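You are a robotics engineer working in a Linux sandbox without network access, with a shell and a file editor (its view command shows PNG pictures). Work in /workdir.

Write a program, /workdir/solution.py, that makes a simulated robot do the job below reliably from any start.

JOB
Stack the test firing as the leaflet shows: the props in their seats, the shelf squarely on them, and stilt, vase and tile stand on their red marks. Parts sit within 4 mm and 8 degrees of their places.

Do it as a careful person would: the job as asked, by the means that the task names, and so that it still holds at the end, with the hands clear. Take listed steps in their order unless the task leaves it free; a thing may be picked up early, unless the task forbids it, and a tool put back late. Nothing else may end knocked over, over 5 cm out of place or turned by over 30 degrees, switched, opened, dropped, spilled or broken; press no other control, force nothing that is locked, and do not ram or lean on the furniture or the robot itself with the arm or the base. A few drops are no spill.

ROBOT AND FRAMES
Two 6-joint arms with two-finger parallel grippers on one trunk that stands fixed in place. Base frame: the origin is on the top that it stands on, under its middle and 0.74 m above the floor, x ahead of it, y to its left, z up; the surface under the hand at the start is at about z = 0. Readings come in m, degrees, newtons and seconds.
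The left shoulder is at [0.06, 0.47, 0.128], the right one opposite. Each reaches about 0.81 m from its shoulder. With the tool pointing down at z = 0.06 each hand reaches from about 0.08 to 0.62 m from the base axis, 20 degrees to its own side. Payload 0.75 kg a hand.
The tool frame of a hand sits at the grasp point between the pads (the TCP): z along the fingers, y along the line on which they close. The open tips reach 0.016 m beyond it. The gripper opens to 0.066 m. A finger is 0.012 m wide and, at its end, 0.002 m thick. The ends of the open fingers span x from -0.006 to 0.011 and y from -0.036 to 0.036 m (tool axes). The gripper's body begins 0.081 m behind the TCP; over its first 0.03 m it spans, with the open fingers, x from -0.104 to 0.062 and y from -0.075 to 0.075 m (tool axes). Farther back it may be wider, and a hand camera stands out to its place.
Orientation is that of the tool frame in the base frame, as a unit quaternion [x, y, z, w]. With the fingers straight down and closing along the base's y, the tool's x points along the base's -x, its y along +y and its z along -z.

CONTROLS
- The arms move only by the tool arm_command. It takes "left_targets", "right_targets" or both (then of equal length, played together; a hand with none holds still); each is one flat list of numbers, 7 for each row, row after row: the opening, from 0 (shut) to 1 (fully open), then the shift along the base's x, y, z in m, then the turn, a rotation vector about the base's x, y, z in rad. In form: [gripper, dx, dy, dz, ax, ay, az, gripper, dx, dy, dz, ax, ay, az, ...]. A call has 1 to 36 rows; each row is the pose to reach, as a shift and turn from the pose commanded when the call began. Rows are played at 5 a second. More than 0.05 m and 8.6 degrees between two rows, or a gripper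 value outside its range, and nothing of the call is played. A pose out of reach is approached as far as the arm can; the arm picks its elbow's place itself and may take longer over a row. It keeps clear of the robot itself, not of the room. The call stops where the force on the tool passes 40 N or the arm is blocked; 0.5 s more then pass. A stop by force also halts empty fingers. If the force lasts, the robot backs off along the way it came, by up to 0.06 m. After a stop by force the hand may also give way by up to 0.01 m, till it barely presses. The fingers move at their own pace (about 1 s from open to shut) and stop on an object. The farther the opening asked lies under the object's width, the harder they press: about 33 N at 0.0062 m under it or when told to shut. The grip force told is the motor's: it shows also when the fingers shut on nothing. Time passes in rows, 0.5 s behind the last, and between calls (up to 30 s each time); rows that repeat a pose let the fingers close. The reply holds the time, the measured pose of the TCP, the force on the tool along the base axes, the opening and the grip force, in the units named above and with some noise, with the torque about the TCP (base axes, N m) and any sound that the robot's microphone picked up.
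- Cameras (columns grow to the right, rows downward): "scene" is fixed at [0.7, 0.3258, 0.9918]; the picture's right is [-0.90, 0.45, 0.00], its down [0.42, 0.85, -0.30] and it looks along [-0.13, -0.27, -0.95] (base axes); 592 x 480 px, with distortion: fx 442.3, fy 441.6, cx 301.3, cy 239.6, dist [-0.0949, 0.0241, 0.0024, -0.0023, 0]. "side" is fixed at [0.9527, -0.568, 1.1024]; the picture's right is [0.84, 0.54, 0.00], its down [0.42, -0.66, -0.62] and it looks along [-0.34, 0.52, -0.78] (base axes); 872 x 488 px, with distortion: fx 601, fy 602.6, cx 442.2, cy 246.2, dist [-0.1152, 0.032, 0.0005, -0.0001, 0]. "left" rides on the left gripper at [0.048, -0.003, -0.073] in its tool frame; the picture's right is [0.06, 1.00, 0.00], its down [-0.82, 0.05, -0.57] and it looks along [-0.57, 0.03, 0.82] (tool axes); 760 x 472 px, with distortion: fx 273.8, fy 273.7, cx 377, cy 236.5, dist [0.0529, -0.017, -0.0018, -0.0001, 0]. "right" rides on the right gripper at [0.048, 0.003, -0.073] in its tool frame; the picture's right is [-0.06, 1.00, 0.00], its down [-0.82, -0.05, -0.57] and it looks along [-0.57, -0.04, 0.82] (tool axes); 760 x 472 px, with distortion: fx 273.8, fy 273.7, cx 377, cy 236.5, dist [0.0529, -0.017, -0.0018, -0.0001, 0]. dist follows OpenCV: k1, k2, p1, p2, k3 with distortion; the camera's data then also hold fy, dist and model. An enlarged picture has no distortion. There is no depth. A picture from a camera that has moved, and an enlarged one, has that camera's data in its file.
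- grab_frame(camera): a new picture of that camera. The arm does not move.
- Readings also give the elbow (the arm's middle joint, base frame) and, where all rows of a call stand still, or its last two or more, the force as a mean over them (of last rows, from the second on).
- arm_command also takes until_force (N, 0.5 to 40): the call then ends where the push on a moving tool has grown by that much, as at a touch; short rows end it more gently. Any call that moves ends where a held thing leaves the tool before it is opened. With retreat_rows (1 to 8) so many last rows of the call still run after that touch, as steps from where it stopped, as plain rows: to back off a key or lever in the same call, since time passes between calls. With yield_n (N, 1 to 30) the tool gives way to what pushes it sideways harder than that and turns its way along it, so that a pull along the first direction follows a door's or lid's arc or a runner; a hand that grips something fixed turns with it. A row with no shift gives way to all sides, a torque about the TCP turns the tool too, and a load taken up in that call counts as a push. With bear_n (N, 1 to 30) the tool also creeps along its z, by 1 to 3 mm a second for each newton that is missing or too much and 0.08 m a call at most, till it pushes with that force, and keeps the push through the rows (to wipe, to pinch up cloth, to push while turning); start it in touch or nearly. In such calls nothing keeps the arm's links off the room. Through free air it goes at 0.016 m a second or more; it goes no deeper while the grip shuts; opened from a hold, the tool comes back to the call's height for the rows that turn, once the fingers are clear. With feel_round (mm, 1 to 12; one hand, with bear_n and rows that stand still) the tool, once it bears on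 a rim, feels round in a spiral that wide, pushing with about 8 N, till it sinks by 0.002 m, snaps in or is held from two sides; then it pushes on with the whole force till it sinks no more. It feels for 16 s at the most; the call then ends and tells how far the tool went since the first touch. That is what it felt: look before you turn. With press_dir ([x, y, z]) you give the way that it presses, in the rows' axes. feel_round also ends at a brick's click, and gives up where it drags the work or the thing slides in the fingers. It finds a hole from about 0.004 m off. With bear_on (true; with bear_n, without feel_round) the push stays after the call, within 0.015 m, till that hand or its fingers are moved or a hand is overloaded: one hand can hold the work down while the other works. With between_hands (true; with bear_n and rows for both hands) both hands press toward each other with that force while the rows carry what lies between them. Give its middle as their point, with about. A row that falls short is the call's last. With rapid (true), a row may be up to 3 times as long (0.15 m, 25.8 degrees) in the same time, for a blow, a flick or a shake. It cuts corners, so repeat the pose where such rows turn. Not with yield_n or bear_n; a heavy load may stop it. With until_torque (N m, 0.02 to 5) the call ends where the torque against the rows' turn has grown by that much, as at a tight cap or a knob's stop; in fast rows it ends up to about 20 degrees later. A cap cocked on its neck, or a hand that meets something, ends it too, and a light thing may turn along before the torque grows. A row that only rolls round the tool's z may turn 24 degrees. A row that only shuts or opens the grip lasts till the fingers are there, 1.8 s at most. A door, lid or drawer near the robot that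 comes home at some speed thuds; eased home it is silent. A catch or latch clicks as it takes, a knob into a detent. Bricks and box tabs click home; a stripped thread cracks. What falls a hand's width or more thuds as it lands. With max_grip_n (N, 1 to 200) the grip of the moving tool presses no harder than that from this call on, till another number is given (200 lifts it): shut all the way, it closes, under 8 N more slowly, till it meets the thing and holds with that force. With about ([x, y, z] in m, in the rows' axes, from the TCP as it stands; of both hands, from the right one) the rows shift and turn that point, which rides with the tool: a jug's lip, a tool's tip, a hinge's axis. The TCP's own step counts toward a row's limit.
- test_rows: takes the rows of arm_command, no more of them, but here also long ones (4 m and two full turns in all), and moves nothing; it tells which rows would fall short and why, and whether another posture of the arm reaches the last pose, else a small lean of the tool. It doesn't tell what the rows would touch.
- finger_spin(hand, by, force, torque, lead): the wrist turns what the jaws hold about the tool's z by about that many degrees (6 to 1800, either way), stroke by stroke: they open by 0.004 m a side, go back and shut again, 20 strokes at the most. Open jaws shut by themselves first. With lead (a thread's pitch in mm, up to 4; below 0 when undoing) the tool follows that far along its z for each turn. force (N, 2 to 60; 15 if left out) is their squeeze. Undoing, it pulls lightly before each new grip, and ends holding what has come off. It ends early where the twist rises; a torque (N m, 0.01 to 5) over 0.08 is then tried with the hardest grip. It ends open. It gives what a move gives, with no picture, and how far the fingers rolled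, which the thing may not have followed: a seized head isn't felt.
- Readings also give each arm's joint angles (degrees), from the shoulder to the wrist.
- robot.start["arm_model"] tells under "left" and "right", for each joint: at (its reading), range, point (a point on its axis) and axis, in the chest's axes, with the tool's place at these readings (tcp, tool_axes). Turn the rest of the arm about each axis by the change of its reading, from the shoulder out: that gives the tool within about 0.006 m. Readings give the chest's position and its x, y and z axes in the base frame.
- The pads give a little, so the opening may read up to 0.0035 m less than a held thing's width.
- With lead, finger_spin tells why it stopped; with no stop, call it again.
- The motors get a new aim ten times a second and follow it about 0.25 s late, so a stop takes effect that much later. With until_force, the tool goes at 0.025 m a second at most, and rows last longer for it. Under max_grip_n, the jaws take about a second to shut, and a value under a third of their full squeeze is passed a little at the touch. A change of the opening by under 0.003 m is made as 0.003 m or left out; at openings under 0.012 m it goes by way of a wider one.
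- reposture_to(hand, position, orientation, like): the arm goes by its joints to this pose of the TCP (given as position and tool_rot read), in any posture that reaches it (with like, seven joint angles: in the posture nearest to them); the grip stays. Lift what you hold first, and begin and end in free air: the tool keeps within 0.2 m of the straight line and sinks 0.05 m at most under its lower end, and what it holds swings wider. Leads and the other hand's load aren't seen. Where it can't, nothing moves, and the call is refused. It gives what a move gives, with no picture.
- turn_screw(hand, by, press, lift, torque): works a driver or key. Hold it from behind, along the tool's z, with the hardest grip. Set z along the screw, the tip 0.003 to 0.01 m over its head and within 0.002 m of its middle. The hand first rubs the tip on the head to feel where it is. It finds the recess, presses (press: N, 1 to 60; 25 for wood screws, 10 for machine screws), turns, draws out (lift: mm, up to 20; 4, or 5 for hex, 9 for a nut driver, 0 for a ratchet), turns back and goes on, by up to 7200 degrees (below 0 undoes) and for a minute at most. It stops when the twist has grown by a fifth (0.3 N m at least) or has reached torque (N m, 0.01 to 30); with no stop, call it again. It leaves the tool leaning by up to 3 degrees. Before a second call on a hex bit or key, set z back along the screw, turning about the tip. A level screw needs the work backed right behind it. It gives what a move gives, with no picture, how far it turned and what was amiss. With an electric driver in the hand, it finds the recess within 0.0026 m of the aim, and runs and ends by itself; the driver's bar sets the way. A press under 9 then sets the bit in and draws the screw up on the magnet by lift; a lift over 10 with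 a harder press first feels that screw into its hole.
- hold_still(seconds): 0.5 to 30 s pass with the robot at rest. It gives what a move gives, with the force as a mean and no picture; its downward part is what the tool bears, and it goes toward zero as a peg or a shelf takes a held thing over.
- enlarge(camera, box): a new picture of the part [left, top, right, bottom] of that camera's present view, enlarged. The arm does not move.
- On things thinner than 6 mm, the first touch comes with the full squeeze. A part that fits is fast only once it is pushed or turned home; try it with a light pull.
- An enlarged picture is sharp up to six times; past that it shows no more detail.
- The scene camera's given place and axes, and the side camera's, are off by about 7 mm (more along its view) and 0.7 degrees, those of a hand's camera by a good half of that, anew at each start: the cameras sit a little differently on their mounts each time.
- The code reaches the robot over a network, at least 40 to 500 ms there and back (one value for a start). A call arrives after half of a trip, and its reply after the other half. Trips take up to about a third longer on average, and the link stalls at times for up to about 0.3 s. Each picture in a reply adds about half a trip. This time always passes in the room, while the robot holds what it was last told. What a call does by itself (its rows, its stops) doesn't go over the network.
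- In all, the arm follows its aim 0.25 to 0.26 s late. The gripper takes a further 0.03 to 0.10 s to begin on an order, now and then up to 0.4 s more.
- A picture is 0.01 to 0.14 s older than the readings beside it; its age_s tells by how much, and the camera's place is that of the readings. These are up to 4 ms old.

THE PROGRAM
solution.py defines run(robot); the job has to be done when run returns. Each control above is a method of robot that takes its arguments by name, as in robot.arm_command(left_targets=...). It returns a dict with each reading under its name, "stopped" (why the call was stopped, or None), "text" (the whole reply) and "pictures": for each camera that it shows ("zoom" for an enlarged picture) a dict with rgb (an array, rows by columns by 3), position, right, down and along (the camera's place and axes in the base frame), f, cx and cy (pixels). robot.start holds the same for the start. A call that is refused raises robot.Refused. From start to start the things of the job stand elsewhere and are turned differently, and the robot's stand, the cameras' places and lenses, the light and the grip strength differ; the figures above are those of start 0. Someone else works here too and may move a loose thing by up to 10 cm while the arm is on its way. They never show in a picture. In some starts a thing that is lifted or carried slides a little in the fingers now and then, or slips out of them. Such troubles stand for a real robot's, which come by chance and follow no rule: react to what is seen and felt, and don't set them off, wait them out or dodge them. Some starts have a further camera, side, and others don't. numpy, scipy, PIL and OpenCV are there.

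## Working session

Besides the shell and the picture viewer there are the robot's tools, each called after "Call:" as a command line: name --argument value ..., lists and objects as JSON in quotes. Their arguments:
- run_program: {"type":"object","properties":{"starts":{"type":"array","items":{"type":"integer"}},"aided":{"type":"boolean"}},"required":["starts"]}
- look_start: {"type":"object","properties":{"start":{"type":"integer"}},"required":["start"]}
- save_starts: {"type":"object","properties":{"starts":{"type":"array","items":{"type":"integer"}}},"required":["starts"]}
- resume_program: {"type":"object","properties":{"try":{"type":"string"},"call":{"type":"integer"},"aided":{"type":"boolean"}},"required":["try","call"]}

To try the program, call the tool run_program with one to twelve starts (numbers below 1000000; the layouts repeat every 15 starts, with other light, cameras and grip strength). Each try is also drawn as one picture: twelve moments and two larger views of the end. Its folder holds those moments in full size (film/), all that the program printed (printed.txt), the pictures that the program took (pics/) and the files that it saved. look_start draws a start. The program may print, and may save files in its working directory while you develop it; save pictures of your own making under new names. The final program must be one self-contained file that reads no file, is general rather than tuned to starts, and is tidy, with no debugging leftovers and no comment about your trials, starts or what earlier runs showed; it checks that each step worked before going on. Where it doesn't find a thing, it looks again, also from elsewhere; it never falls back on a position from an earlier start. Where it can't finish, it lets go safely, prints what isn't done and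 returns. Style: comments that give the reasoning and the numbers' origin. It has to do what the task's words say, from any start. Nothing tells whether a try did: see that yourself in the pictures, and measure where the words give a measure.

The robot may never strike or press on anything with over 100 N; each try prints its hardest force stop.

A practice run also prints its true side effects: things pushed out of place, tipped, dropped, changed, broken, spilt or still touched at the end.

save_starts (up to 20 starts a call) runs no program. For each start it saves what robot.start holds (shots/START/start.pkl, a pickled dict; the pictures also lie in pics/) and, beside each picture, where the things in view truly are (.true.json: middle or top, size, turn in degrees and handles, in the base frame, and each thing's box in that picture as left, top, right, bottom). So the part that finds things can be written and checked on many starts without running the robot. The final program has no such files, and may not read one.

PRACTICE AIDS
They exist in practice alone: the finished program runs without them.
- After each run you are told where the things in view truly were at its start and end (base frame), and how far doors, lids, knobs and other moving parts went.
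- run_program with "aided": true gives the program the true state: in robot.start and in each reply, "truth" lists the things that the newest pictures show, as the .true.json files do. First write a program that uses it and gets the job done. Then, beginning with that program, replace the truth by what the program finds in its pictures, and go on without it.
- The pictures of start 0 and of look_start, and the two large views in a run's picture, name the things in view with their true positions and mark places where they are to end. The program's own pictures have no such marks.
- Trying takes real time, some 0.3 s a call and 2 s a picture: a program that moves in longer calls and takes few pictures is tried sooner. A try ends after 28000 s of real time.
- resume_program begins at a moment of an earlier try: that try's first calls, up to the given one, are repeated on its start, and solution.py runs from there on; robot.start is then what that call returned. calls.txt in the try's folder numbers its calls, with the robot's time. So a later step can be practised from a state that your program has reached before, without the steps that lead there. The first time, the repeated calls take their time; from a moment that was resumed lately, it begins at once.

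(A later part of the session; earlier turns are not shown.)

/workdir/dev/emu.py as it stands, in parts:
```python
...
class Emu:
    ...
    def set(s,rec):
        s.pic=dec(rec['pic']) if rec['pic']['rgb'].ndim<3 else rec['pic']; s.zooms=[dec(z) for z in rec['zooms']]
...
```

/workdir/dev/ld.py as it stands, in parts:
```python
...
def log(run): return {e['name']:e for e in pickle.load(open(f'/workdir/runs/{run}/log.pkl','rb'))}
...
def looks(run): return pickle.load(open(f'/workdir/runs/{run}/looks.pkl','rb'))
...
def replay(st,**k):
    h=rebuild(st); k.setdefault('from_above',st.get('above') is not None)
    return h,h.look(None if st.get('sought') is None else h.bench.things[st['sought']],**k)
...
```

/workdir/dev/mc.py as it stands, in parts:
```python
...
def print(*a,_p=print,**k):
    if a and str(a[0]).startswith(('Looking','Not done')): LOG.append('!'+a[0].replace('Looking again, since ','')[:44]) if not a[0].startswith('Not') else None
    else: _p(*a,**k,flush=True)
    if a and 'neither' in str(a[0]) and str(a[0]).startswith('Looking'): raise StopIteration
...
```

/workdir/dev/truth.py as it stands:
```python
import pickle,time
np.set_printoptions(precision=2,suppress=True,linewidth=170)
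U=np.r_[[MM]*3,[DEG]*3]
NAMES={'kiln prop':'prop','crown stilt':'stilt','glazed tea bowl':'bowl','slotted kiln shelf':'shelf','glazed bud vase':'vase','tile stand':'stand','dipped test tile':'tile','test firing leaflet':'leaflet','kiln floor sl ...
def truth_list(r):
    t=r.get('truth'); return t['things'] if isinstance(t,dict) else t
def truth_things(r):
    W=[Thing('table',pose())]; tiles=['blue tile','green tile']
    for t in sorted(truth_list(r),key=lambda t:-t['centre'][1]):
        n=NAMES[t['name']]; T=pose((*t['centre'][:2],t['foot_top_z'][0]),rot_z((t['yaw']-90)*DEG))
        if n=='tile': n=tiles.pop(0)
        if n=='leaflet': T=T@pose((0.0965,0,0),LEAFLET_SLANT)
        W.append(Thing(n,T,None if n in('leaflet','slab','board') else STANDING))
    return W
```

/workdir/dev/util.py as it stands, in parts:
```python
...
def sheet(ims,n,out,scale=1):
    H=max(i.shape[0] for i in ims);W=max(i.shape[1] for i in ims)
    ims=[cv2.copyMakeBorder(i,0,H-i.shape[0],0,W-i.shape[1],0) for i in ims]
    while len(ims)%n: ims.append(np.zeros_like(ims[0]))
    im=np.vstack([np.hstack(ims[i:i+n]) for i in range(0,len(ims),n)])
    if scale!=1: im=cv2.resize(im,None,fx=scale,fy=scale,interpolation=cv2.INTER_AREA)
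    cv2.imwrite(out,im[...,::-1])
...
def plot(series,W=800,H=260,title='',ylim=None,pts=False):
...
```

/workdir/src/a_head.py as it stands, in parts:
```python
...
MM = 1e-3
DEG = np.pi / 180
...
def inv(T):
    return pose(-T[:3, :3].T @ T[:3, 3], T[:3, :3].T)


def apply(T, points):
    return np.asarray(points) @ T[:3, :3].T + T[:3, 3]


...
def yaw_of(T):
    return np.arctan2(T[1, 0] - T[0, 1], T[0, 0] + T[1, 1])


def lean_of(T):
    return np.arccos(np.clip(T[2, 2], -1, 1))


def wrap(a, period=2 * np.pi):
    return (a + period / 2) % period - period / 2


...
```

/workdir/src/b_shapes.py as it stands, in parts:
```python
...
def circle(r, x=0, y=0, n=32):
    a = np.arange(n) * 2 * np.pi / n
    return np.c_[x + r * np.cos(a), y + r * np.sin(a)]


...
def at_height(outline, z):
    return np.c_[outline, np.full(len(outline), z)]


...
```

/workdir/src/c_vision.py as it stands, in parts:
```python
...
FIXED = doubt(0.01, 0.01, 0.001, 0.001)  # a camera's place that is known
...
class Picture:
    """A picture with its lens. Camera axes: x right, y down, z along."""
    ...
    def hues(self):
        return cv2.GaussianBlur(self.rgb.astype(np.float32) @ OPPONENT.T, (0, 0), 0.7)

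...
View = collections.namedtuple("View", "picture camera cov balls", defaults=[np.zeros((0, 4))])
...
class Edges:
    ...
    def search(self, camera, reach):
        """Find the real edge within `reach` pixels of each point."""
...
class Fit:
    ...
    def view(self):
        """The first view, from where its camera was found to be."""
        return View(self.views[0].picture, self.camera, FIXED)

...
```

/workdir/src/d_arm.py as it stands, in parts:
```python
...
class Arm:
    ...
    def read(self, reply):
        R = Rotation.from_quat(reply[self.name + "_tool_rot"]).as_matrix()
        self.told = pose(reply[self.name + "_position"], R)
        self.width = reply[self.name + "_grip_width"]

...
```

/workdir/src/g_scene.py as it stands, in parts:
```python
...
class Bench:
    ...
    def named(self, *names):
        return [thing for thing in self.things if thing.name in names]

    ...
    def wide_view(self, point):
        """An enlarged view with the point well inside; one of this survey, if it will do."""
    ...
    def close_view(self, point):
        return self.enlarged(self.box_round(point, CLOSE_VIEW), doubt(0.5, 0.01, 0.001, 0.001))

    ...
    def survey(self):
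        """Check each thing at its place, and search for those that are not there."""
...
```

View /workdir/v/a.png

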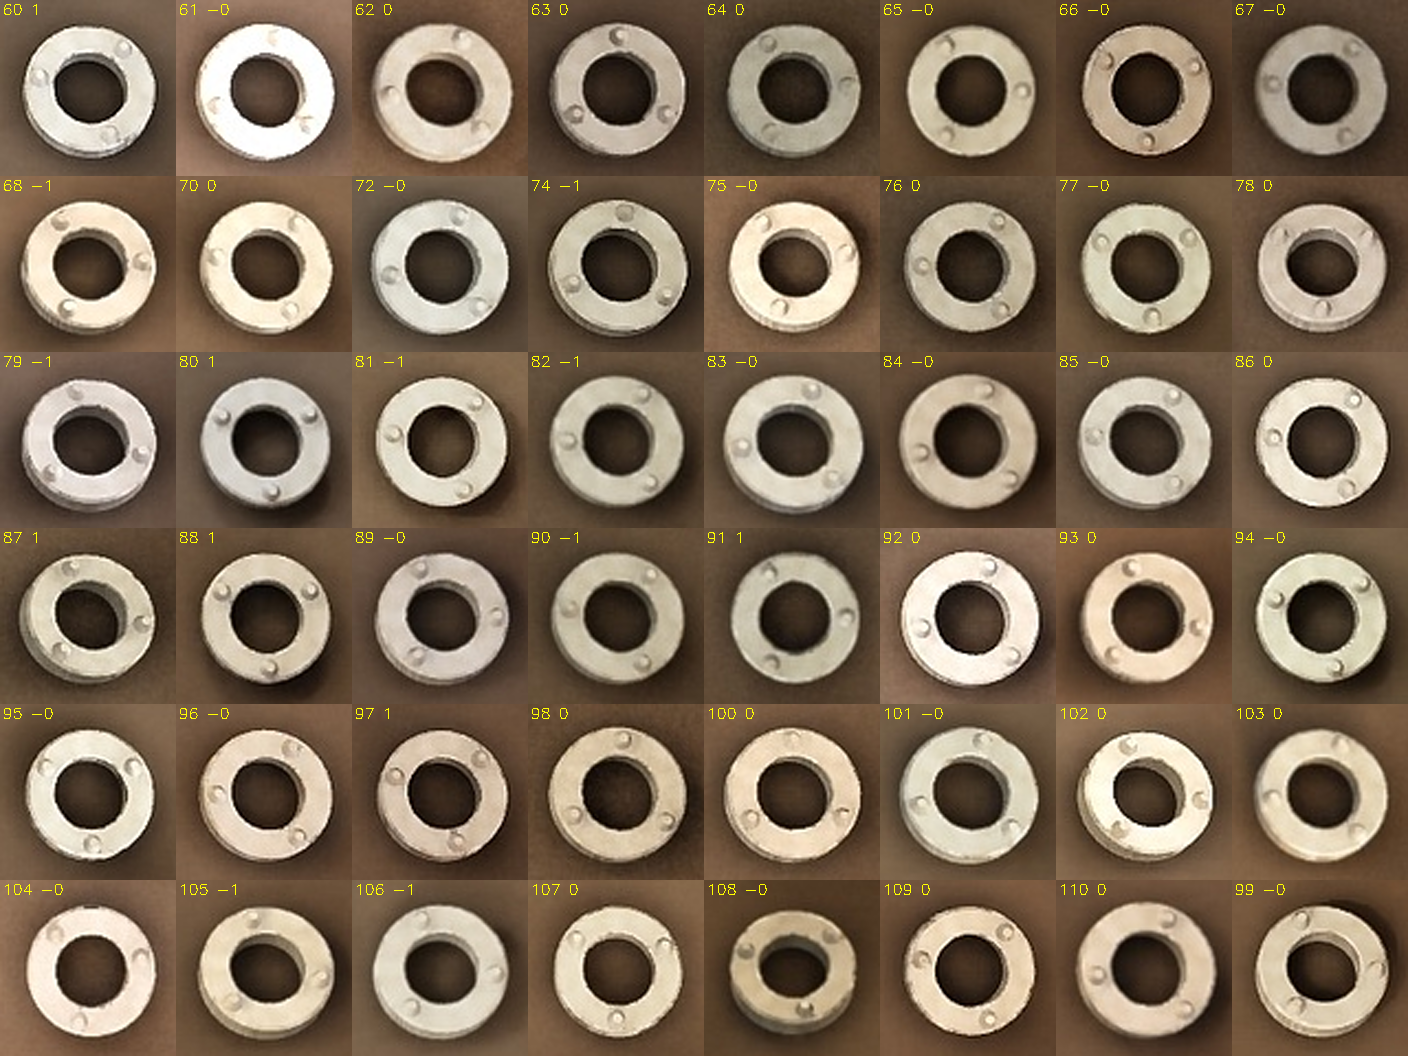

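```bash
cd /workdir && export OMP_NUM_THREADS=1 && cat > dev/pics.py <<'E'
# surveys rebuilt from a try's pics folder (no trace needed)
def load_pic(f):
    d=json.load(open(f[:-4]+'.json')); d['rgb']=cv2.imread(f)[...,::-1].copy(); return d
def pic_files(run): return sorted(glob.glob(f'/workdir/runs/{run}/pics/*.png'),key=lambda f:int(f.split('/')[-1].split('_')[0]))
def surveys(run):
    out=[]; cur=None
    for f in pic_files(run)[4:]:
        if f.endswith('scene.png'): cur=[f]; out.append(cur)
        elif f.endswith('zoom.png') and cur is not None: cur.append(f)
        else: cur=None
    return out
class Emu2(Emu):
    def __init__(s,files): s.n=0; s.use(files)
    def use(s,files):
        s.pic=load_pic(files[0]); zs=[load_pic(f) for f in files[1:]]
        s.zooms=sorted([z for z in zs if np.allclose(z['position'],s.pic['position'])],key=lambda z:z['f'])
E
cat > dev/t81.py <<'E'
exec(open('/workdir/dev/ld.py').read()); exec(open('/workdir/dev/emu.py').read()); exec(open('/workdir/dev/pics.py').read())
out=[]
for run in sys.argv[1:]:
    S=surveys(run); r=Emu2(S[0]); b=Bench(r); b.survey()
    for k,files in enumerate(S[:12]):
        r.use(files)
        if k:
            b.whole=Picture(r.pic); b.zooms=[]; b.things=[t for t in b.things if t.name!='stilt']; b.doubtful=set(); b.search('stilt',b.wide_view)
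        for s in b.named('stilt'):
            for kind,v in (('wide',b.wide_view(s.middle)),('close',b.close_view(s.middle))):
                out.append(dict(run=f'{run}:{k}:{kind}',P=v.picture.__dict__,camera=b.camera,things=[(t.name,t.T) for t in b.things],yaw=yaw_of(b.named('slab')[0].T)))
            print(run,k,s.p*1000,lean_of(s.T)/DEG,wrap(yaw_of(s.T),120*DEG)/DEG,flush=True)
pickle.dump(out,open('/tmp/stilts2.pkl','wb'))
E
time python dev/t81.py 047_start122
```

```text
047_start122 0 [543.09 254.53  12.05] 0.015848052617189717 -0.4924676325107689
047_start122 1 [548.85 217.46  12.03] 0.01606319119597551 39.82415580307658
047_start122 2 [557.97 288.08  12.05] 0.016057368440148895 40.5475931587904
047_start122 3 [557.86 288.08  12.05] 0.01619985516070929 -3.5674377259553336
047_start122 4 [557.25 288.14  12.05] 0.016245122261410797 47.030688974715645
047_start122 5 [556.06 288.88  12.05] 0.016156983410837135 18.689981034340065
047_start122 6 [556.02 288.86  12.05] 0.016400066178838685 57.034403095240826
047_start122 7 [561.38 283.46  12.05] 0.01634986656308687 50.78466389903467
047_start122 8 [561.44 283.32  12.05] 0.016071971989543184 13.205546699292835
047_start122 9 [561.41 283.31  12.05] 0.016256390604864814 -6.280311278830602
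047_start122 10 [458.28  92.89  41.99] 0.014468633146017363 -34.04837055939837
real	4m6.625s
user	4m10.933s
sys	0m3.201s
```

```bash
cd /workdir && export OMP_NUM_THREADS=1 && cat > dev/t82.py <<'E'
exec(open('/workdir/dev/ld.py').read())
from scipy.ndimage import median_filter, gaussian_filter1d
def tips(view, T):
    ring = np.stack([at_height(-circle(r, n=120), 10) for r in (14.5, 16, 17.5)]) * MM
    pixels = view.picture.pixels(apply(inv(view.camera) @ T, ring)).astype(np.float32)
    light = np.log(cv2.remap(view.picture.hues(), pixels, None, cv2.INTER_LINEAR)[..., 0].mean(0))
    dark = gaussian_filter1d(median_filter(light, 25, mode="wrap") - light, 2.5, mode="wrap").reshape(3,-1)
    m=np.median(dark,0); k=dark.mean(0).argmax()
    return m[k], dark[:,k].min(), wrap(k*3*DEG,120*DEG), light
P=[]
for f in ('/tmp/stilts.pkl','/tmp/stilts2.pkl'):
  for o in pickle.load(open(f,'rb')):
    p=Picture.__new__(Picture); p.__dict__=o['P']; v=View(p,o['camera'],FIXED); T=dict(o['things'])['stilt']
    d,mn,a,l=tips(v,T); print(f"{o['run']:26s} {d:.3f} {mn:.3f} yaw {wrap(yaw_of(T)+a-o['yaw'],120*DEG)/DEG:.1f}")
    if o['run'] in('039_start61','046_start104','046_start103','047_start122:1:wide','047_start122:10:close','047_start122:0:wide'): P.append(plot([(np.arange(120)*3,l)],W=600,H=200,title=o['run']))
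sheet(P,2,'/workdir/v/a.png')
E
python dev/t82.py | column -c 200
```

```text
bash: column: command not found
Exception ignored on flushing sys.stdout:
BrokenPipeError: [Errno 32] Broken pipe
```

```bash
cd /workdir && export OMP_NUM_THREADS=1 && python dev/t82.py | paste - - -
```

```text
039_start60                0.053 0.034 yaw 0.6	039_start61                0.037 0.030 yaw -0.4	039_start62                0.054 0.010 yaw 6.1
039_start63                0.161 0.092 yaw 3.3	039_start64                0.110 0.063 yaw 3.2	039_start65                0.082 0.052 yaw -0.5
039_start66                0.129 0.040 yaw 2.9	039_start67                0.106 0.096 yaw -0.4	039_start68                0.141 0.111 yaw -1.0
039_start70                0.047 0.035 yaw 6.1	039_start72                0.079 0.048 yaw 2.8	039_start74                0.105 0.077 yaw -0.7
042_start75                0.076 0.027 yaw -3.0	042_start76                0.080 0.064 yaw 0.1	042_start77                0.098 0.066 yaw -0.4
042_start78                0.023 0.012 yaw 9.4	042_start79                0.107 0.076 yaw -1.0	042_start80                0.170 0.058 yaw -2.4
042_start81                0.062 0.049 yaw 2.0	042_start82                0.086 0.008 yaw -1.5	042_start83                0.098 0.061 yaw -0.4
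042_start84                0.059 0.017 yaw 5.6	042_start85                0.069 0.037 yaw -0.2	042_start86                0.072 0.048 yaw -2.7
044_start87                0.112 0.096 yaw 0.8	044_start88                0.133 0.060 yaw 0.6	044_start89                0.108 0.053 yaw -0.1
044_start90                0.073 0.039 yaw 2.0	044_start91                0.101 0.023 yaw 4.3	044_start92                0.079 0.038 yaw 0.3
044_start93                0.101 0.062 yaw 3.2	044_start94                0.144 0.029 yaw -3.1	044_start95                0.076 0.022 yaw 2.7
044_start96                0.095 0.060 yaw -0.4	044_start97                0.120 0.075 yaw 0.5	044_start98                0.096 0.054 yaw 0.3
046_start100               0.105 0.026 yaw 3.2	046_start101               0.047 0.047 yaw 2.8	046_start102               0.140 0.122 yaw 0.1
046_start103               0.051 0.011 yaw 6.2	046_start104               0.066 0.052 yaw 2.9	046_start105               0.089 0.025 yaw -1.0
046_start106               0.039 0.023 yaw 2.2	046_start107               0.071 0.022 yaw 6.1	046_start108               0.178 0.155 yaw -0.5
046_start109               0.115 0.066 yaw 0.3	046_start110               0.094 0.045 yaw 0.2	046_start99                0.050 0.037 yaw 2.8
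047_start122:0:wide        0.057 0.040 yaw 2.7	047_start122:0:close       0.058 0.040 yaw 2.7	047_start122:1:wide        0.011 -0.002 yaw -53.0
047_start122:1:close       0.011 -0.002 yaw -53.0	047_start122:2:wide        0.015 -0.002 yaw -55.3	047_start122:2:close       0.016 -0.002 yaw -55.3
047_start122:3:wide        0.019 0.001 yaw -54.4	047_start122:3:close       0.020 0.001 yaw -54.4	047_start122:4:wide        0.012 0.004 yaw -57.8
047_start122:4:close       0.013 0.004 yaw -57.8	047_start122:5:wide        0.008 -0.000 yaw -56.1	047_start122:5:close       0.009 -0.000 yaw -56.1
047_start122:6:wide        0.014 0.001 yaw -56.8	047_start122:6:close       0.014 0.001 yaw -56.8	047_start122:7:wide        0.013 0.003 yaw -54.0
047_start122:7:close       0.014 0.003 yaw -54.0	047_start122:8:wide        0.008 0.007 yaw -58.6	047_start122:8:close       0.008 0.008 yaw -58.6
047_start122:9:wide        0.009 0.007 yaw -57.1	047_start122:9:close       0.009 0.009 yaw -57.1	047_start122:10:wide       0.006 -0.000 yaw -18.9
047_start122:10:close      0.006 -0.001 yaw -18.9		
```

```bash
cd /workdir && export OMP_NUM_THREADS=1 && cat > dev/t83.py <<'E'
exec(open('/workdir/dev/ld.py').read())
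from scipy.ndimage import median_filter, gaussian_filter1d, uniform_filter1d
def polar(view,T,rs,z,ch=0):
    ring = np.stack([at_height(-circle(r, n=120), z) for r in rs]) * MM
    pixels = view.picture.pixels(apply(inv(view.camera) @ T, ring)).astype(np.float32)
    return cv2.remap(view.picture.hues(), pixels, None, cv2.INTER_LINEAR)[..., ch]
def variants(v,T):
    out={}
    for z in (9.3,10.5):
      for nm,rs in (('n',(15,16,17)),('w',(14,15,16,17,18))):
        l=np.log(polar(v,T,rs,z))
        for kind in ('abs','slope','dark'):
            dev=median_filter(l,(1,25),mode='wrap')-l
            e={'abs':np.abs(dev),'slope':np.abs(np.roll(l,1,1)-np.roll(l,-1,1)),'dark':dev}[kind].mean(0)
            e=uniform_filter1d(e,9,mode='wrap'); e3=e.reshape(3,-1); k=e3.mean(0).argmax()
            floor=np.median(e)
            out[z,nm,kind,'d']=(np.median(e3[:,k])-floor,k)
            out[z,nm,kind,'m']=(e3[:,k].mean()-floor,k)
            if kind!='dark': out[z,nm,kind,'r']=(np.median(e3[:,k])/floor-1,k)
    return out
R={}
for f in ('/tmp/stilts.pkl','/tmp/stilts2.pkl'):
  for o in pickle.load(open(f,'rb')):
    p=Picture.__new__(Picture); p.__dict__=o['P']; v=View(p,o['camera'],FIXED); T=dict(o['things'])['stilt']
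    up=not o['run'].startswith('047') or ':0:' in o['run']
    for key,(s,k) in variants(v,T).items(): R.setdefault(key,[]).append((up,s,wrap(yaw_of(T)+k*3*DEG-o['yaw'],120*DEG)/DEG))
for key,r in R.items():
    r=np.array(r); u=r[r[:,0]>0]; d=r[r[:,0]==0]
    print(key,'up',np.sort(u[:,1])[:3].round(4)*100,'med %.2f'%(100*np.median(u[:,1])),'down',np.sort(d[:,1])[-1:]*100,'ratio %.1f'%(u[:,1].min()/d[:,1].max()),'yaw max %.1f rms %.1f'%(abs(u[:,2]).max(),u[:,2].std()))
E
python dev/t83.py
```

```text
(9.3, 'n', 'abs', 'd') up [3.59 3.91 4.7 ] med 8.44 down [0.83] ratio 4.3 yaw max 2.0 rms 0.6
(9.3, 'n', 'abs', 'm') up [4.35 4.41 4.94] med 7.90 down [0.64] ratio 6.8 yaw max 2.0 rms 0.6
(9.3, 'n', 'abs', 'r') up [317.65 325.58 367.55] med 671.99 down [89.55] ratio 3.5 yaw max 2.0 rms 0.6
(9.3, 'n', 'slope', 'd') up [3.95 4.75 4.81] med 8.12 down [0.48] ratio 8.2 yaw max 1.5 rms 0.5
(9.3, 'n', 'slope', 'm') up [4.18 4.52 4.71] med 8.83 down [0.63] ratio 6.6 yaw max 1.5 rms 0.5
(9.3, 'n', 'slope', 'r') up [332.97 369.68 381.67] med 645.31 down [46.5] ratio 7.2 yaw max 1.5 rms 0.5
(9.3, 'n', 'dark', 'd') up [3.56 3.66 4.02] med 9.41 down [1.44] ratio 2.5 yaw max 2.8 rms 0.7
(9.3, 'n', 'dark', 'm') up [4.04 4.33 5.03] med 8.87 down [1.07] ratio 3.8 yaw max 2.8 rms 0.7
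(9.3, 'w', 'abs', 'd') up [3.75 3.93 4.21] med 7.48 down [0.62] ratio 6.1 yaw max 3.1 rms 0.9
(9.3, 'w', 'abs', 'm') up [4.22 4.34 4.41] med 7.40 down [0.58] ratio 7.2 yaw max 3.1 rms 0.9
(9.3, 'w', 'abs', 'r') up [287.17 307.42 311.24] med 559.51 down [69.96] ratio 4.1 yaw max 3.1 rms 0.9
(9.3, 'w', 'slope', 'd') up [3.58 3.98 3.99] med 7.40 down [0.44] ratio 8.1 yaw max 1.5 rms 0.5
(9.3, 'w', 'slope', 'm') up [3.78 4.03 4.64] med 7.61 down [0.49] ratio 7.7 yaw max 1.5 rms 0.5
(9.3, 'w', 'slope', 'r') up [251.75 298.67 350.75] med 576.28 down [40.9] ratio 6.2 yaw max 1.5 rms 0.5
(9.3, 'w', 'dark', 'd') up [3.84 4.82 4.84] med 8.68 down [1.51] ratio 2.5 yaw max 3.1 rms 0.9
(9.3, 'w', 'dark', 'm') up [4.44 4.5  4.52] med 8.50 down [1.06] ratio 4.2 yaw max 3.1 rms 0.9
(10.5, 'n', 'abs', 'd') up [3.03 4.12 4.65] med 8.71 down [0.79] ratio 3.9 yaw max 2.0 rms 0.6
(10.5, 'n', 'abs', 'm') up [4.41 4.41 4.71] med 7.99 down [0.7] ratio 6.3 yaw max 2.0 rms 0.6
(10.5, 'n', 'abs', 'r') up [328.15 345.66 348.47] med 635.50 down [86.19] ratio 3.8 yaw max 2.0 rms 0.6
(10.5, 'n', 'slope', 'd') up [3.63 4.51 4.95] med 8.07 down [0.47] ratio 7.8 yaw max 1.5 rms 0.5
(10.5, 'n', 'slope', 'm') up [4.29 4.4  4.66] med 8.94 down [0.63] ratio 6.8 yaw max 1.5 rms 0.5
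(10.5, 'n', 'slope', 'r') up [336.62 346.74 362.77] med 654.29 down [46.73] ratio 7.2 yaw max 1.5 rms 0.5
(10.5, 'n', 'dark', 'd') up [3.09 3.42 3.67] med 9.51 down [1.37] ratio 2.3 yaw max 2.8 rms 0.7
(10.5, 'n', 'dark', 'm') up [4.44 4.58 4.82] med 8.89 down [1.04] ratio 4.3 yaw max 2.8 rms 0.7
(10.5, 'w', 'abs', 'd') up [3.34 4.27 4.34] med 7.60 down [0.63] ratio 5.3 yaw max 3.1 rms 0.9
(10.5, 'w', 'abs', 'm') up [4.28 4.31 4.52] med 7.36 down [0.6] ratio 7.1 yaw max 3.1 rms 0.9
(10.5, 'w', 'abs', 'r') up [299.13 303.55 345.05] med 524.16 down [74.67] ratio 4.0 yaw max 3.1 rms 0.9
(10.5, 'w', 'slope', 'd') up [3.27 4.25 4.67] med 7.61 down [0.47] ratio 6.9 yaw max 1.5 rms 0.5
(10.5, 'w', 'slope', 'm') up [3.82 4.02 4.66] med 7.92 down [0.49] ratio 7.8 yaw max 1.5 rms 0.5
(10.5, 'w', 'slope', 'r') up [290.61 311.46 345.47] med 553.23 down [42.01] ratio 6.9 yaw max 1.5 rms 0.5
(10.5, 'w', 'dark', 'd') up [3.44 5.02 5.03] med 8.96 down [1.47] ratio 2.3 yaw max 3.1 rms 0.9
(10.5, 'w', 'dark', 'm') up [4.41 4.7  4.86] med 8.56 down [1.02] ratio 4.3 yaw max 3.1 rms 0.9
```

```bash
cd /workdir && export OMP_NUM_THREADS=1 && python - <<'E'
exec(open('/workdir/dev/ld.py').read()); exec(open('/workdir/dev/emu.py').read()); exec(open('/workdir/dev/pics.py').read())
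ims=[]
for run in ('047_start111','047_start117'):
    fs=pic_files(run); S=surveys(run); a=fs.index(S[0][-1]); b=fs.index(S[1][0])
    L=[f for f in fs[a+1:b] if 'left' in f][3:]
    print(run,[f.split('/')[-1] for f in L])
    row=[]
    for f in L:
        im=load_pic(f)['rgb'][60:330,240:520].copy(); cv2.putText(im,f.split('/')[-1],(2,14),0,0.5,(255,255,0)); row.append(im)
    while len(row)%6: row.append(np.zeros_like(row[0]))
    ims+=row
sheet(ims,6,'/workdir/v/a.png')
E
```

```text
047_start111 ['047_left.png', '049_left.png', '052_left.png', '057_left.png', '062_left.png', '065_left.png', '071_left.png', '076_left.png', '079_left.png', '084_left.png', '087_left.png', '092_left.png']
047_start117 ['046_left.png', '048_left.png', '051_left.png', '054_left.png', '060_left.png', '063_left.png', '067_left.png', '072_left.png']
```

View /workdir/v/a.png

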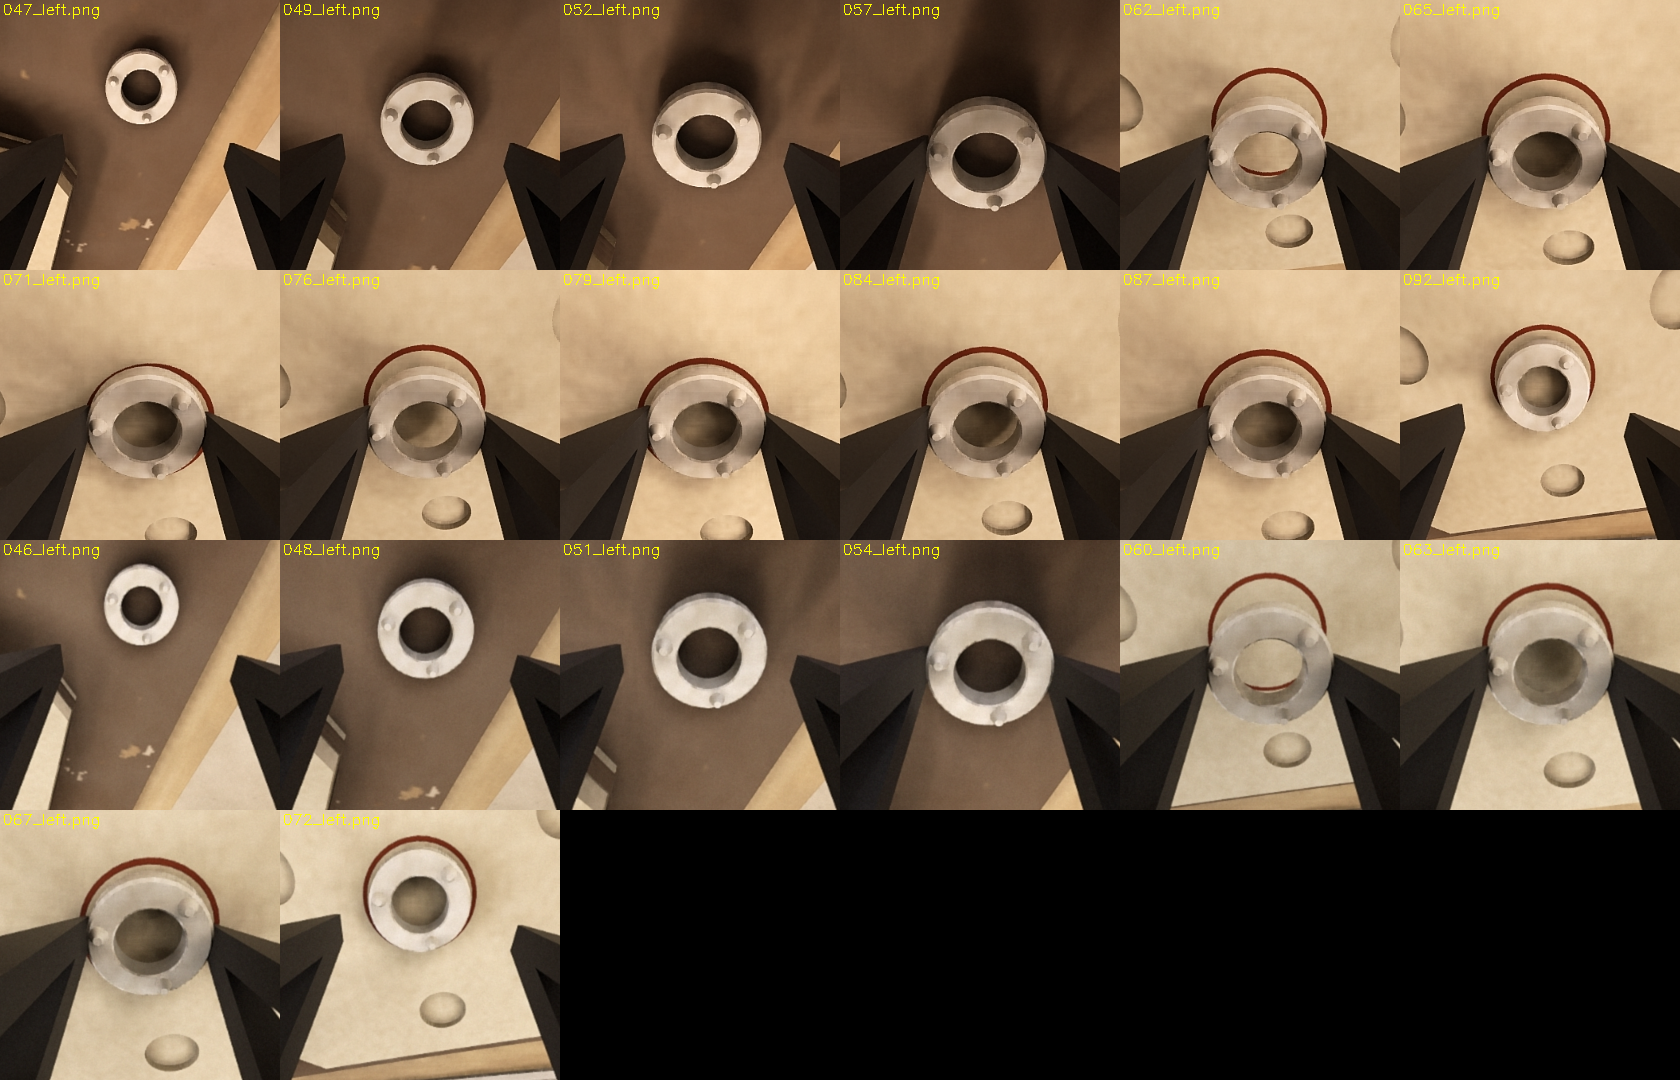

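```bash
cd /workdir && export OMP_NUM_THREADS=1 && cat > dev/t84.py <<'E'
exec(open('/workdir/dev/ld.py').read())
from scipy.ndimage import uniform_filter1d
def tips(view,T,z=9.3):
    ring = np.stack([at_height(-circle(r, n=120), z) for r in (15, 16, 17)]) * MM
    pixels = view.picture.pixels(apply(inv(view.camera) @ T, ring)).astype(np.float32)
    light = np.log(cv2.remap(view.picture.hues(), pixels, None, cv2.INTER_LINEAR)[..., 0] + 1)
    change = uniform_filter1d(np.abs(np.roll(light, 1, 1) - np.roll(light, -1, 1)).mean(0), 9, mode="wrap").reshape(3, -1)
    k = change.mean(0).argmax()
    return np.median(change[:, k]) - np.median(change), wrap(k*3*DEG,120*DEG)/DEG
for run in sys.argv[1:]:
    L=looks(run); out=[]
    for k,st in enumerate(L[:30]):
        i=[n for n,*_ in st['things']].index('stilt') if 'stilt' in [n for n,*_ in st['things']] else None
        if st['sought'] is not None and st['sought']==i:
            h,f=replay(st); s=h.bench.things[i]; d,a=tips(f.view,s.T)
            out.append(f"{d:.3f}/{a:3.0f}/{wrap(yaw_of(s.T)-yaw_of(h.bench.named('slab')[0].T),120*DEG)/DEG+a:3.0f}")
    print(run,*out,flush=True)
E
(python dev/t84.py $(cd runs; ls -d 039_* 042_*) > /tmp/o1 2>&1 & python dev/t84.py $(cd runs; ls -d 044_* 046_*) > /tmp/o2 2>&1; wait); cat /tmp/o1 /tmp/o2
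```

```text
039_start60 0.082/  0/  0 0.082/  0/ -0 0.058/  0/ -0 0.038/  3/  2
039_start61 0.076/  0/ -0 0.098/  0/ -1 0.103/  0/ -0 0.065/  3/  3
039_start62 0.034/  0/  0 0.042/  0/  1 0.049/  0/  1 0.043/  0/  0
039_start63 0.127/  0/  0 0.165/  0/  0 0.100/  0/ -0 0.110/ -3/ -3
039_start64 0.086/  0/  0 0.106/  0/  0 0.043/  0/  1 0.057/  0/ -0
039_start65 0.068/  0/ -1 0.058/  0/ -1 0.071/  0/ -1 0.080/  0/  0
039_start66 0.105/  0/ -0 0.110/  0/ -1 0.086/  0/ -0 0.049/  0/ -0
039_start67 0.108/  0/ -0 0.105/  0/ -0 0.167/  0/ -0 0.091/  3/  3
039_start68 0.132/  0/ -0 0.114/  0/ -1 0.119/  0/ -1 0.080/  0/ -0
039_start70 0.060/  0/ -0 0.052/  3/  3 0.038/  0/ -0 0.038/ -3/ -3
039_start72 0.083/  0/ -0 0.082/  0/ -0 0.074/  0/  0 0.069/  0/  0
039_start74 0.101/  0/ -0 0.141/  0/ -0 0.124/  0/ -1 0.103/  0/  0
042_start75 0.142/  0/  0 0.066/  0/ -0 0.070/ -3/ -3 0.037/  0/  0
042_start76 0.111/  0/  0 0.124/  0/  0 0.087/ -3/ -3 0.093/  0/ -1
042_start77 0.060/  0/ -1 0.062/  0/ -0 0.069/  0/  0 0.054/ -3/ -2
042_start78 0.069/  0/  0 0.056/  0/  1 0.064/ -3/ -2 0.099/ -9/ -9
042_start79 0.117/  0/ -1 0.124/  0/ -1 0.114/  0/ -2 0.131/  0/  1
042_start80 0.063/  0/  0 0.055/  0/  0 0.078/  0/  0 0.103/  0/ -1
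042_start81 0.089/  0/ -1 0.110/  0/ -1 0.074/  3/  2 0.097/  3/  3
042_start82 0.069/  0/ -1 0.061/  0/ -2 0.091/  3/  1 0.102/  3/  4
042_start83 0.126/  0/  0 0.152/  0/ -0 0.143/  0/ -0 0.037/  0/  0
042_start84 0.124/  0/ -1 0.119/  0/ -1 0.092/  0/ -1 0.097/  9/  9
042_start85 0.122/  0/ -1 0.077/  0/ -1 0.026/  0/ -1 0.135/  0/  1
042_start86 0.003/-30/-30 0.122/  0/ -3 0.086/  0/ -2 0.102/  0/ -2 0.052/  0/  1
044_start87 0.084/  0/  1 0.057/  0/  1 0.119/  0/  1 0.087/ -3/ -3
044_start88 0.067/  0/  1 0.060/ -3/ -2 0.080/ -3/ -1 0.050/  0/ -0
044_start89 0.081/  0/ -0 0.116/  0/  0 0.123/  0/  0 0.096/  0/ -1
044_start90 0.083/  0/ -1 0.056/  0/ -1 0.115/  0/ -1 0.064/  0/  0
044_start91 0.110/  0/  1 0.084/  0/  1 0.073/ -3/ -2 0.089/  0/ -1
044_start92 0.142/  0/  0 0.119/  0/  0 0.133/  0/ -0 0.116/  0/ -1
044_start93 0.118/  0/  0 0.138/  0/ -0 0.170/  0/  0 0.132/  0/  2
044_start94 0.161/  0/ -0 0.183/  0/ -0 0.150/ -3/ -3 0.062/  0/  0
044_start95 0.048/  0/ -0 0.046/  0/ -0 0.057/  3/  2 0.094/  0/ -0
044_start96 0.046/  0/ -0 0.032/  0/ -1 0.055/  0/ -1 0.049/  3/  3
044_start97 0.091/  0/  0 0.062/  0/  0 0.110/  0/  0 0.041/  0/ -0
044_start98 0.152/  0/  0 0.171/  0/  0 0.152/  0/  0 0.064/  0/  1
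046_start100 0.103/  0/  0 0.090/  0/  0 0.031/  0/ -0 0.120/  0/ -0
046_start101 0.035/  0/ -0 0.050/  0/  0 0.055/  0/  0 0.081/  0/  0
046_start102 0.093/  0/ -0 0.134/  0/  0 0.166/  0/ -0 0.075/  0/  1
046_start103 0.047/  0/  0 0.049/  0/  1 0.093/  0/  1 0.097/  0/ -0
046_start104 0.048/  0/  0 0.062/  0/  0 0.106/  0/  0 0.049/  0/ -1
046_start105 0.067/  0/ -1 0.066/  0/ -1 0.075/  0/ -2 0.058/  0/  0
046_start106 0.077/  0/ -0 0.100/  0/  0 0.130/ -3/ -3 0.055/  0/ -1
046_start107 0.099/  0/  0 0.068/ -3/ -3 0.061/  0/  1 0.110/  0/  0
046_start108 0.085/  0/ -0 0.096/  0/  0 0.085/  0/  0 0.105/  0/ -0
046_start109 0.071/  0/ -0 0.072/  0/ -0 0.047/  0/ -1 0.048/  3/  3
046_start110 0.064/  0/  0 0.086/  0/  0 0.070/  0/ -0 0.081/  0/ -1
046_start99 0.217/  0/ -0 0.169/  0/ -0 0.201/  0/ -0 0.098/  0/ -5 0.107/  0/ -5 0.121/  0/ -5 0.105/  0/ -0
```

```bash
cd /workdir && cat dev/ed.py && cat dev/t71.py && cat dev/late.py dev/lateA.py
```

```text
def sub(path,a,b):
    s=open(path).read(); assert s.count(a)==1,(path,a[:60],s.count(a)); open(path,'w').write(s.replace(a,b))
def between(path,a,b,new):
    s=open(path).read(); assert s.count(a)==1,(path,a[:60],s.count(a)); i=s.index(a); j=s.index(b,i+1) if b else len(s); open(path,'w').write(s[:i]+new+s[j:])
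# RUN:survey:name - the plans for a fallen part
exec(open('/workdir/dev/ld.py').read()); exec(open('/workdir/dev/emu.py').read())
run,k,name=sys.argv[1].split(':'); rec=pickle.load(open(f'/workdir/runs/{run}/scenes.pkl','rb'))[int(k)]
j=Job(Emu(rec)); b=j.bench; b.camera=rec['camera']; b.things[:]=[Thing(n,T.copy(),STANDING if n in PARTS else None) for n,T in rec['after']]
L=looks(run)
for h in j.hands:
    st=[s for s in L if s['hand']==h.name][-1]; h.error=st['error'].copy(); h.mount=st['mount']
part=next(t for t in b.named(name) if not t.upright); print(part.T,LONGEST_SPAN)
t=best_trip(j.hands,part,part.T,part.T,b.besides(part)); print('in place',t.cost,t.grip and t.grip.key,t.hand and t.hand.name)
for h in j.hands:
    for g in grips_on(part):
        if g.opening-g.width<0.01: continue
        for spin in alike_turns(part.shape):
            tool=part.T@spin@g.T
            if abs(tool[2,1])<0.5 and tool[2,2]<-0.2:
                tools=[tool,backed(tool,STAND_OFF),shifted(tool,HOVER*UP)]; s=strain(h,tools)
                if max(h.span(T) for T in tools)<LONGEST_SPAN: print(h.name,g.key,'z',tool[:3,2],'strain %.2f'%s,h.joints_for(tool)/DEG,h.gaps(h.joints_for(tool),g.opening,b.besides(part))/MM)
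print(j.pick_up(part))
# development only: let parts go late in their first travel
DROP={}   # name -> fractions, None for a carry without a drop
_travel=Hand.travel
def travel(h,q):
    if not (h.held and DROP.get(h.held.name)) or h.__dict__.get('been') is h.grasp_id: return _travel(h,q)
    h.been=h.grasp_id; frac=DROP[h.held.name].pop(0)
    if frac is None: return _travel(h,q)
    spy=h.robot; real=spy.__getattr__('arm_command'); name=h.held.name; w=h.width; info=[]
    def cmd(**kw):
        (key,v),=kw.items(); v=np.reshape(v,(-1,7)); row=int(frac*(len(v)-3)); info.append((row,len(v))); v=v[:row+3].copy(); v[row:,0]=min((w+0.014)/0.066,1); r=real(**{key:v.ravel().tolist()})
        return {**r,'stopped':'dev drop'}
    spy.arm_command=cmd
    try: _travel(h,q)
    except Trouble:
        del spy.__dict__['arm_command']; p=h.held.p.copy(); h.play([h.aimed]*8); DROPPED.append(name)
        say(f"DROPPED {name} row {info} at {p.round(3)}"); raise
Hand.travel=travel; DROPPED=[]
_hold=Hand.hold
def hold(h,t): h.grasp_id=object(); return _hold(h,t)
Hand.hold=hold
def _state(j):
    def after():
        odd=[t for t in j.bench.robot.truth or [] if t['tilt']>2 and 'leaflet' not in t['name']]
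        return ('STATE missing %s doubtful %s | '%(j.bench.missing,j.bench.doubtful)+' '.join(f"{t.name} {round(lean_of(t.T)/DEG)} {true_of(j.hands[0],t)};" for t in j.bench.named(*PARTS) if not t.upright or DROPPED[-1:]==[t.name] and t.name!='prop')
            +' | TRUE '+' '.join(f"{NAMES[t['name']]} {np.array(t['centre']).round(3).tolist()} y{t['yaw']} t{t['tilt']};" for t in odd))
    return after
traced(Job,'take_stock',_state)
_jr=Job.run; _do=Job.do; T0=time.time()
class Enough(Exception): pass
def do(j,step):
    if time.time()-T0>LIMIT or STEPS.index(step)>LAST: raise Enough(step)
    return _do(j,step)
Job.do=do
def _dj(job):
    rng=np.random.default_rng(int(abs(job.bench.robot.start['left_position'][0])*1e5)); plan(rng); say('PLAN',DROP)
    try: _jr(job)
    except Enough as e: print('ENOUGH',e,DROPPED)
Job.run=_dj
LIMIT,LAST=2400,5
def plan(rng):
    DROP[str(rng.choice(['bowl','bowl','stilt']))]=[rng.uniform(0.5,0.9)]
    DROP['prop']=[None]*int(rng.integers(0,3))+[rng.uniform(0.5,0.9)]
    DROP['shelf']=[rng.uniform(0.5,0.85)]
```

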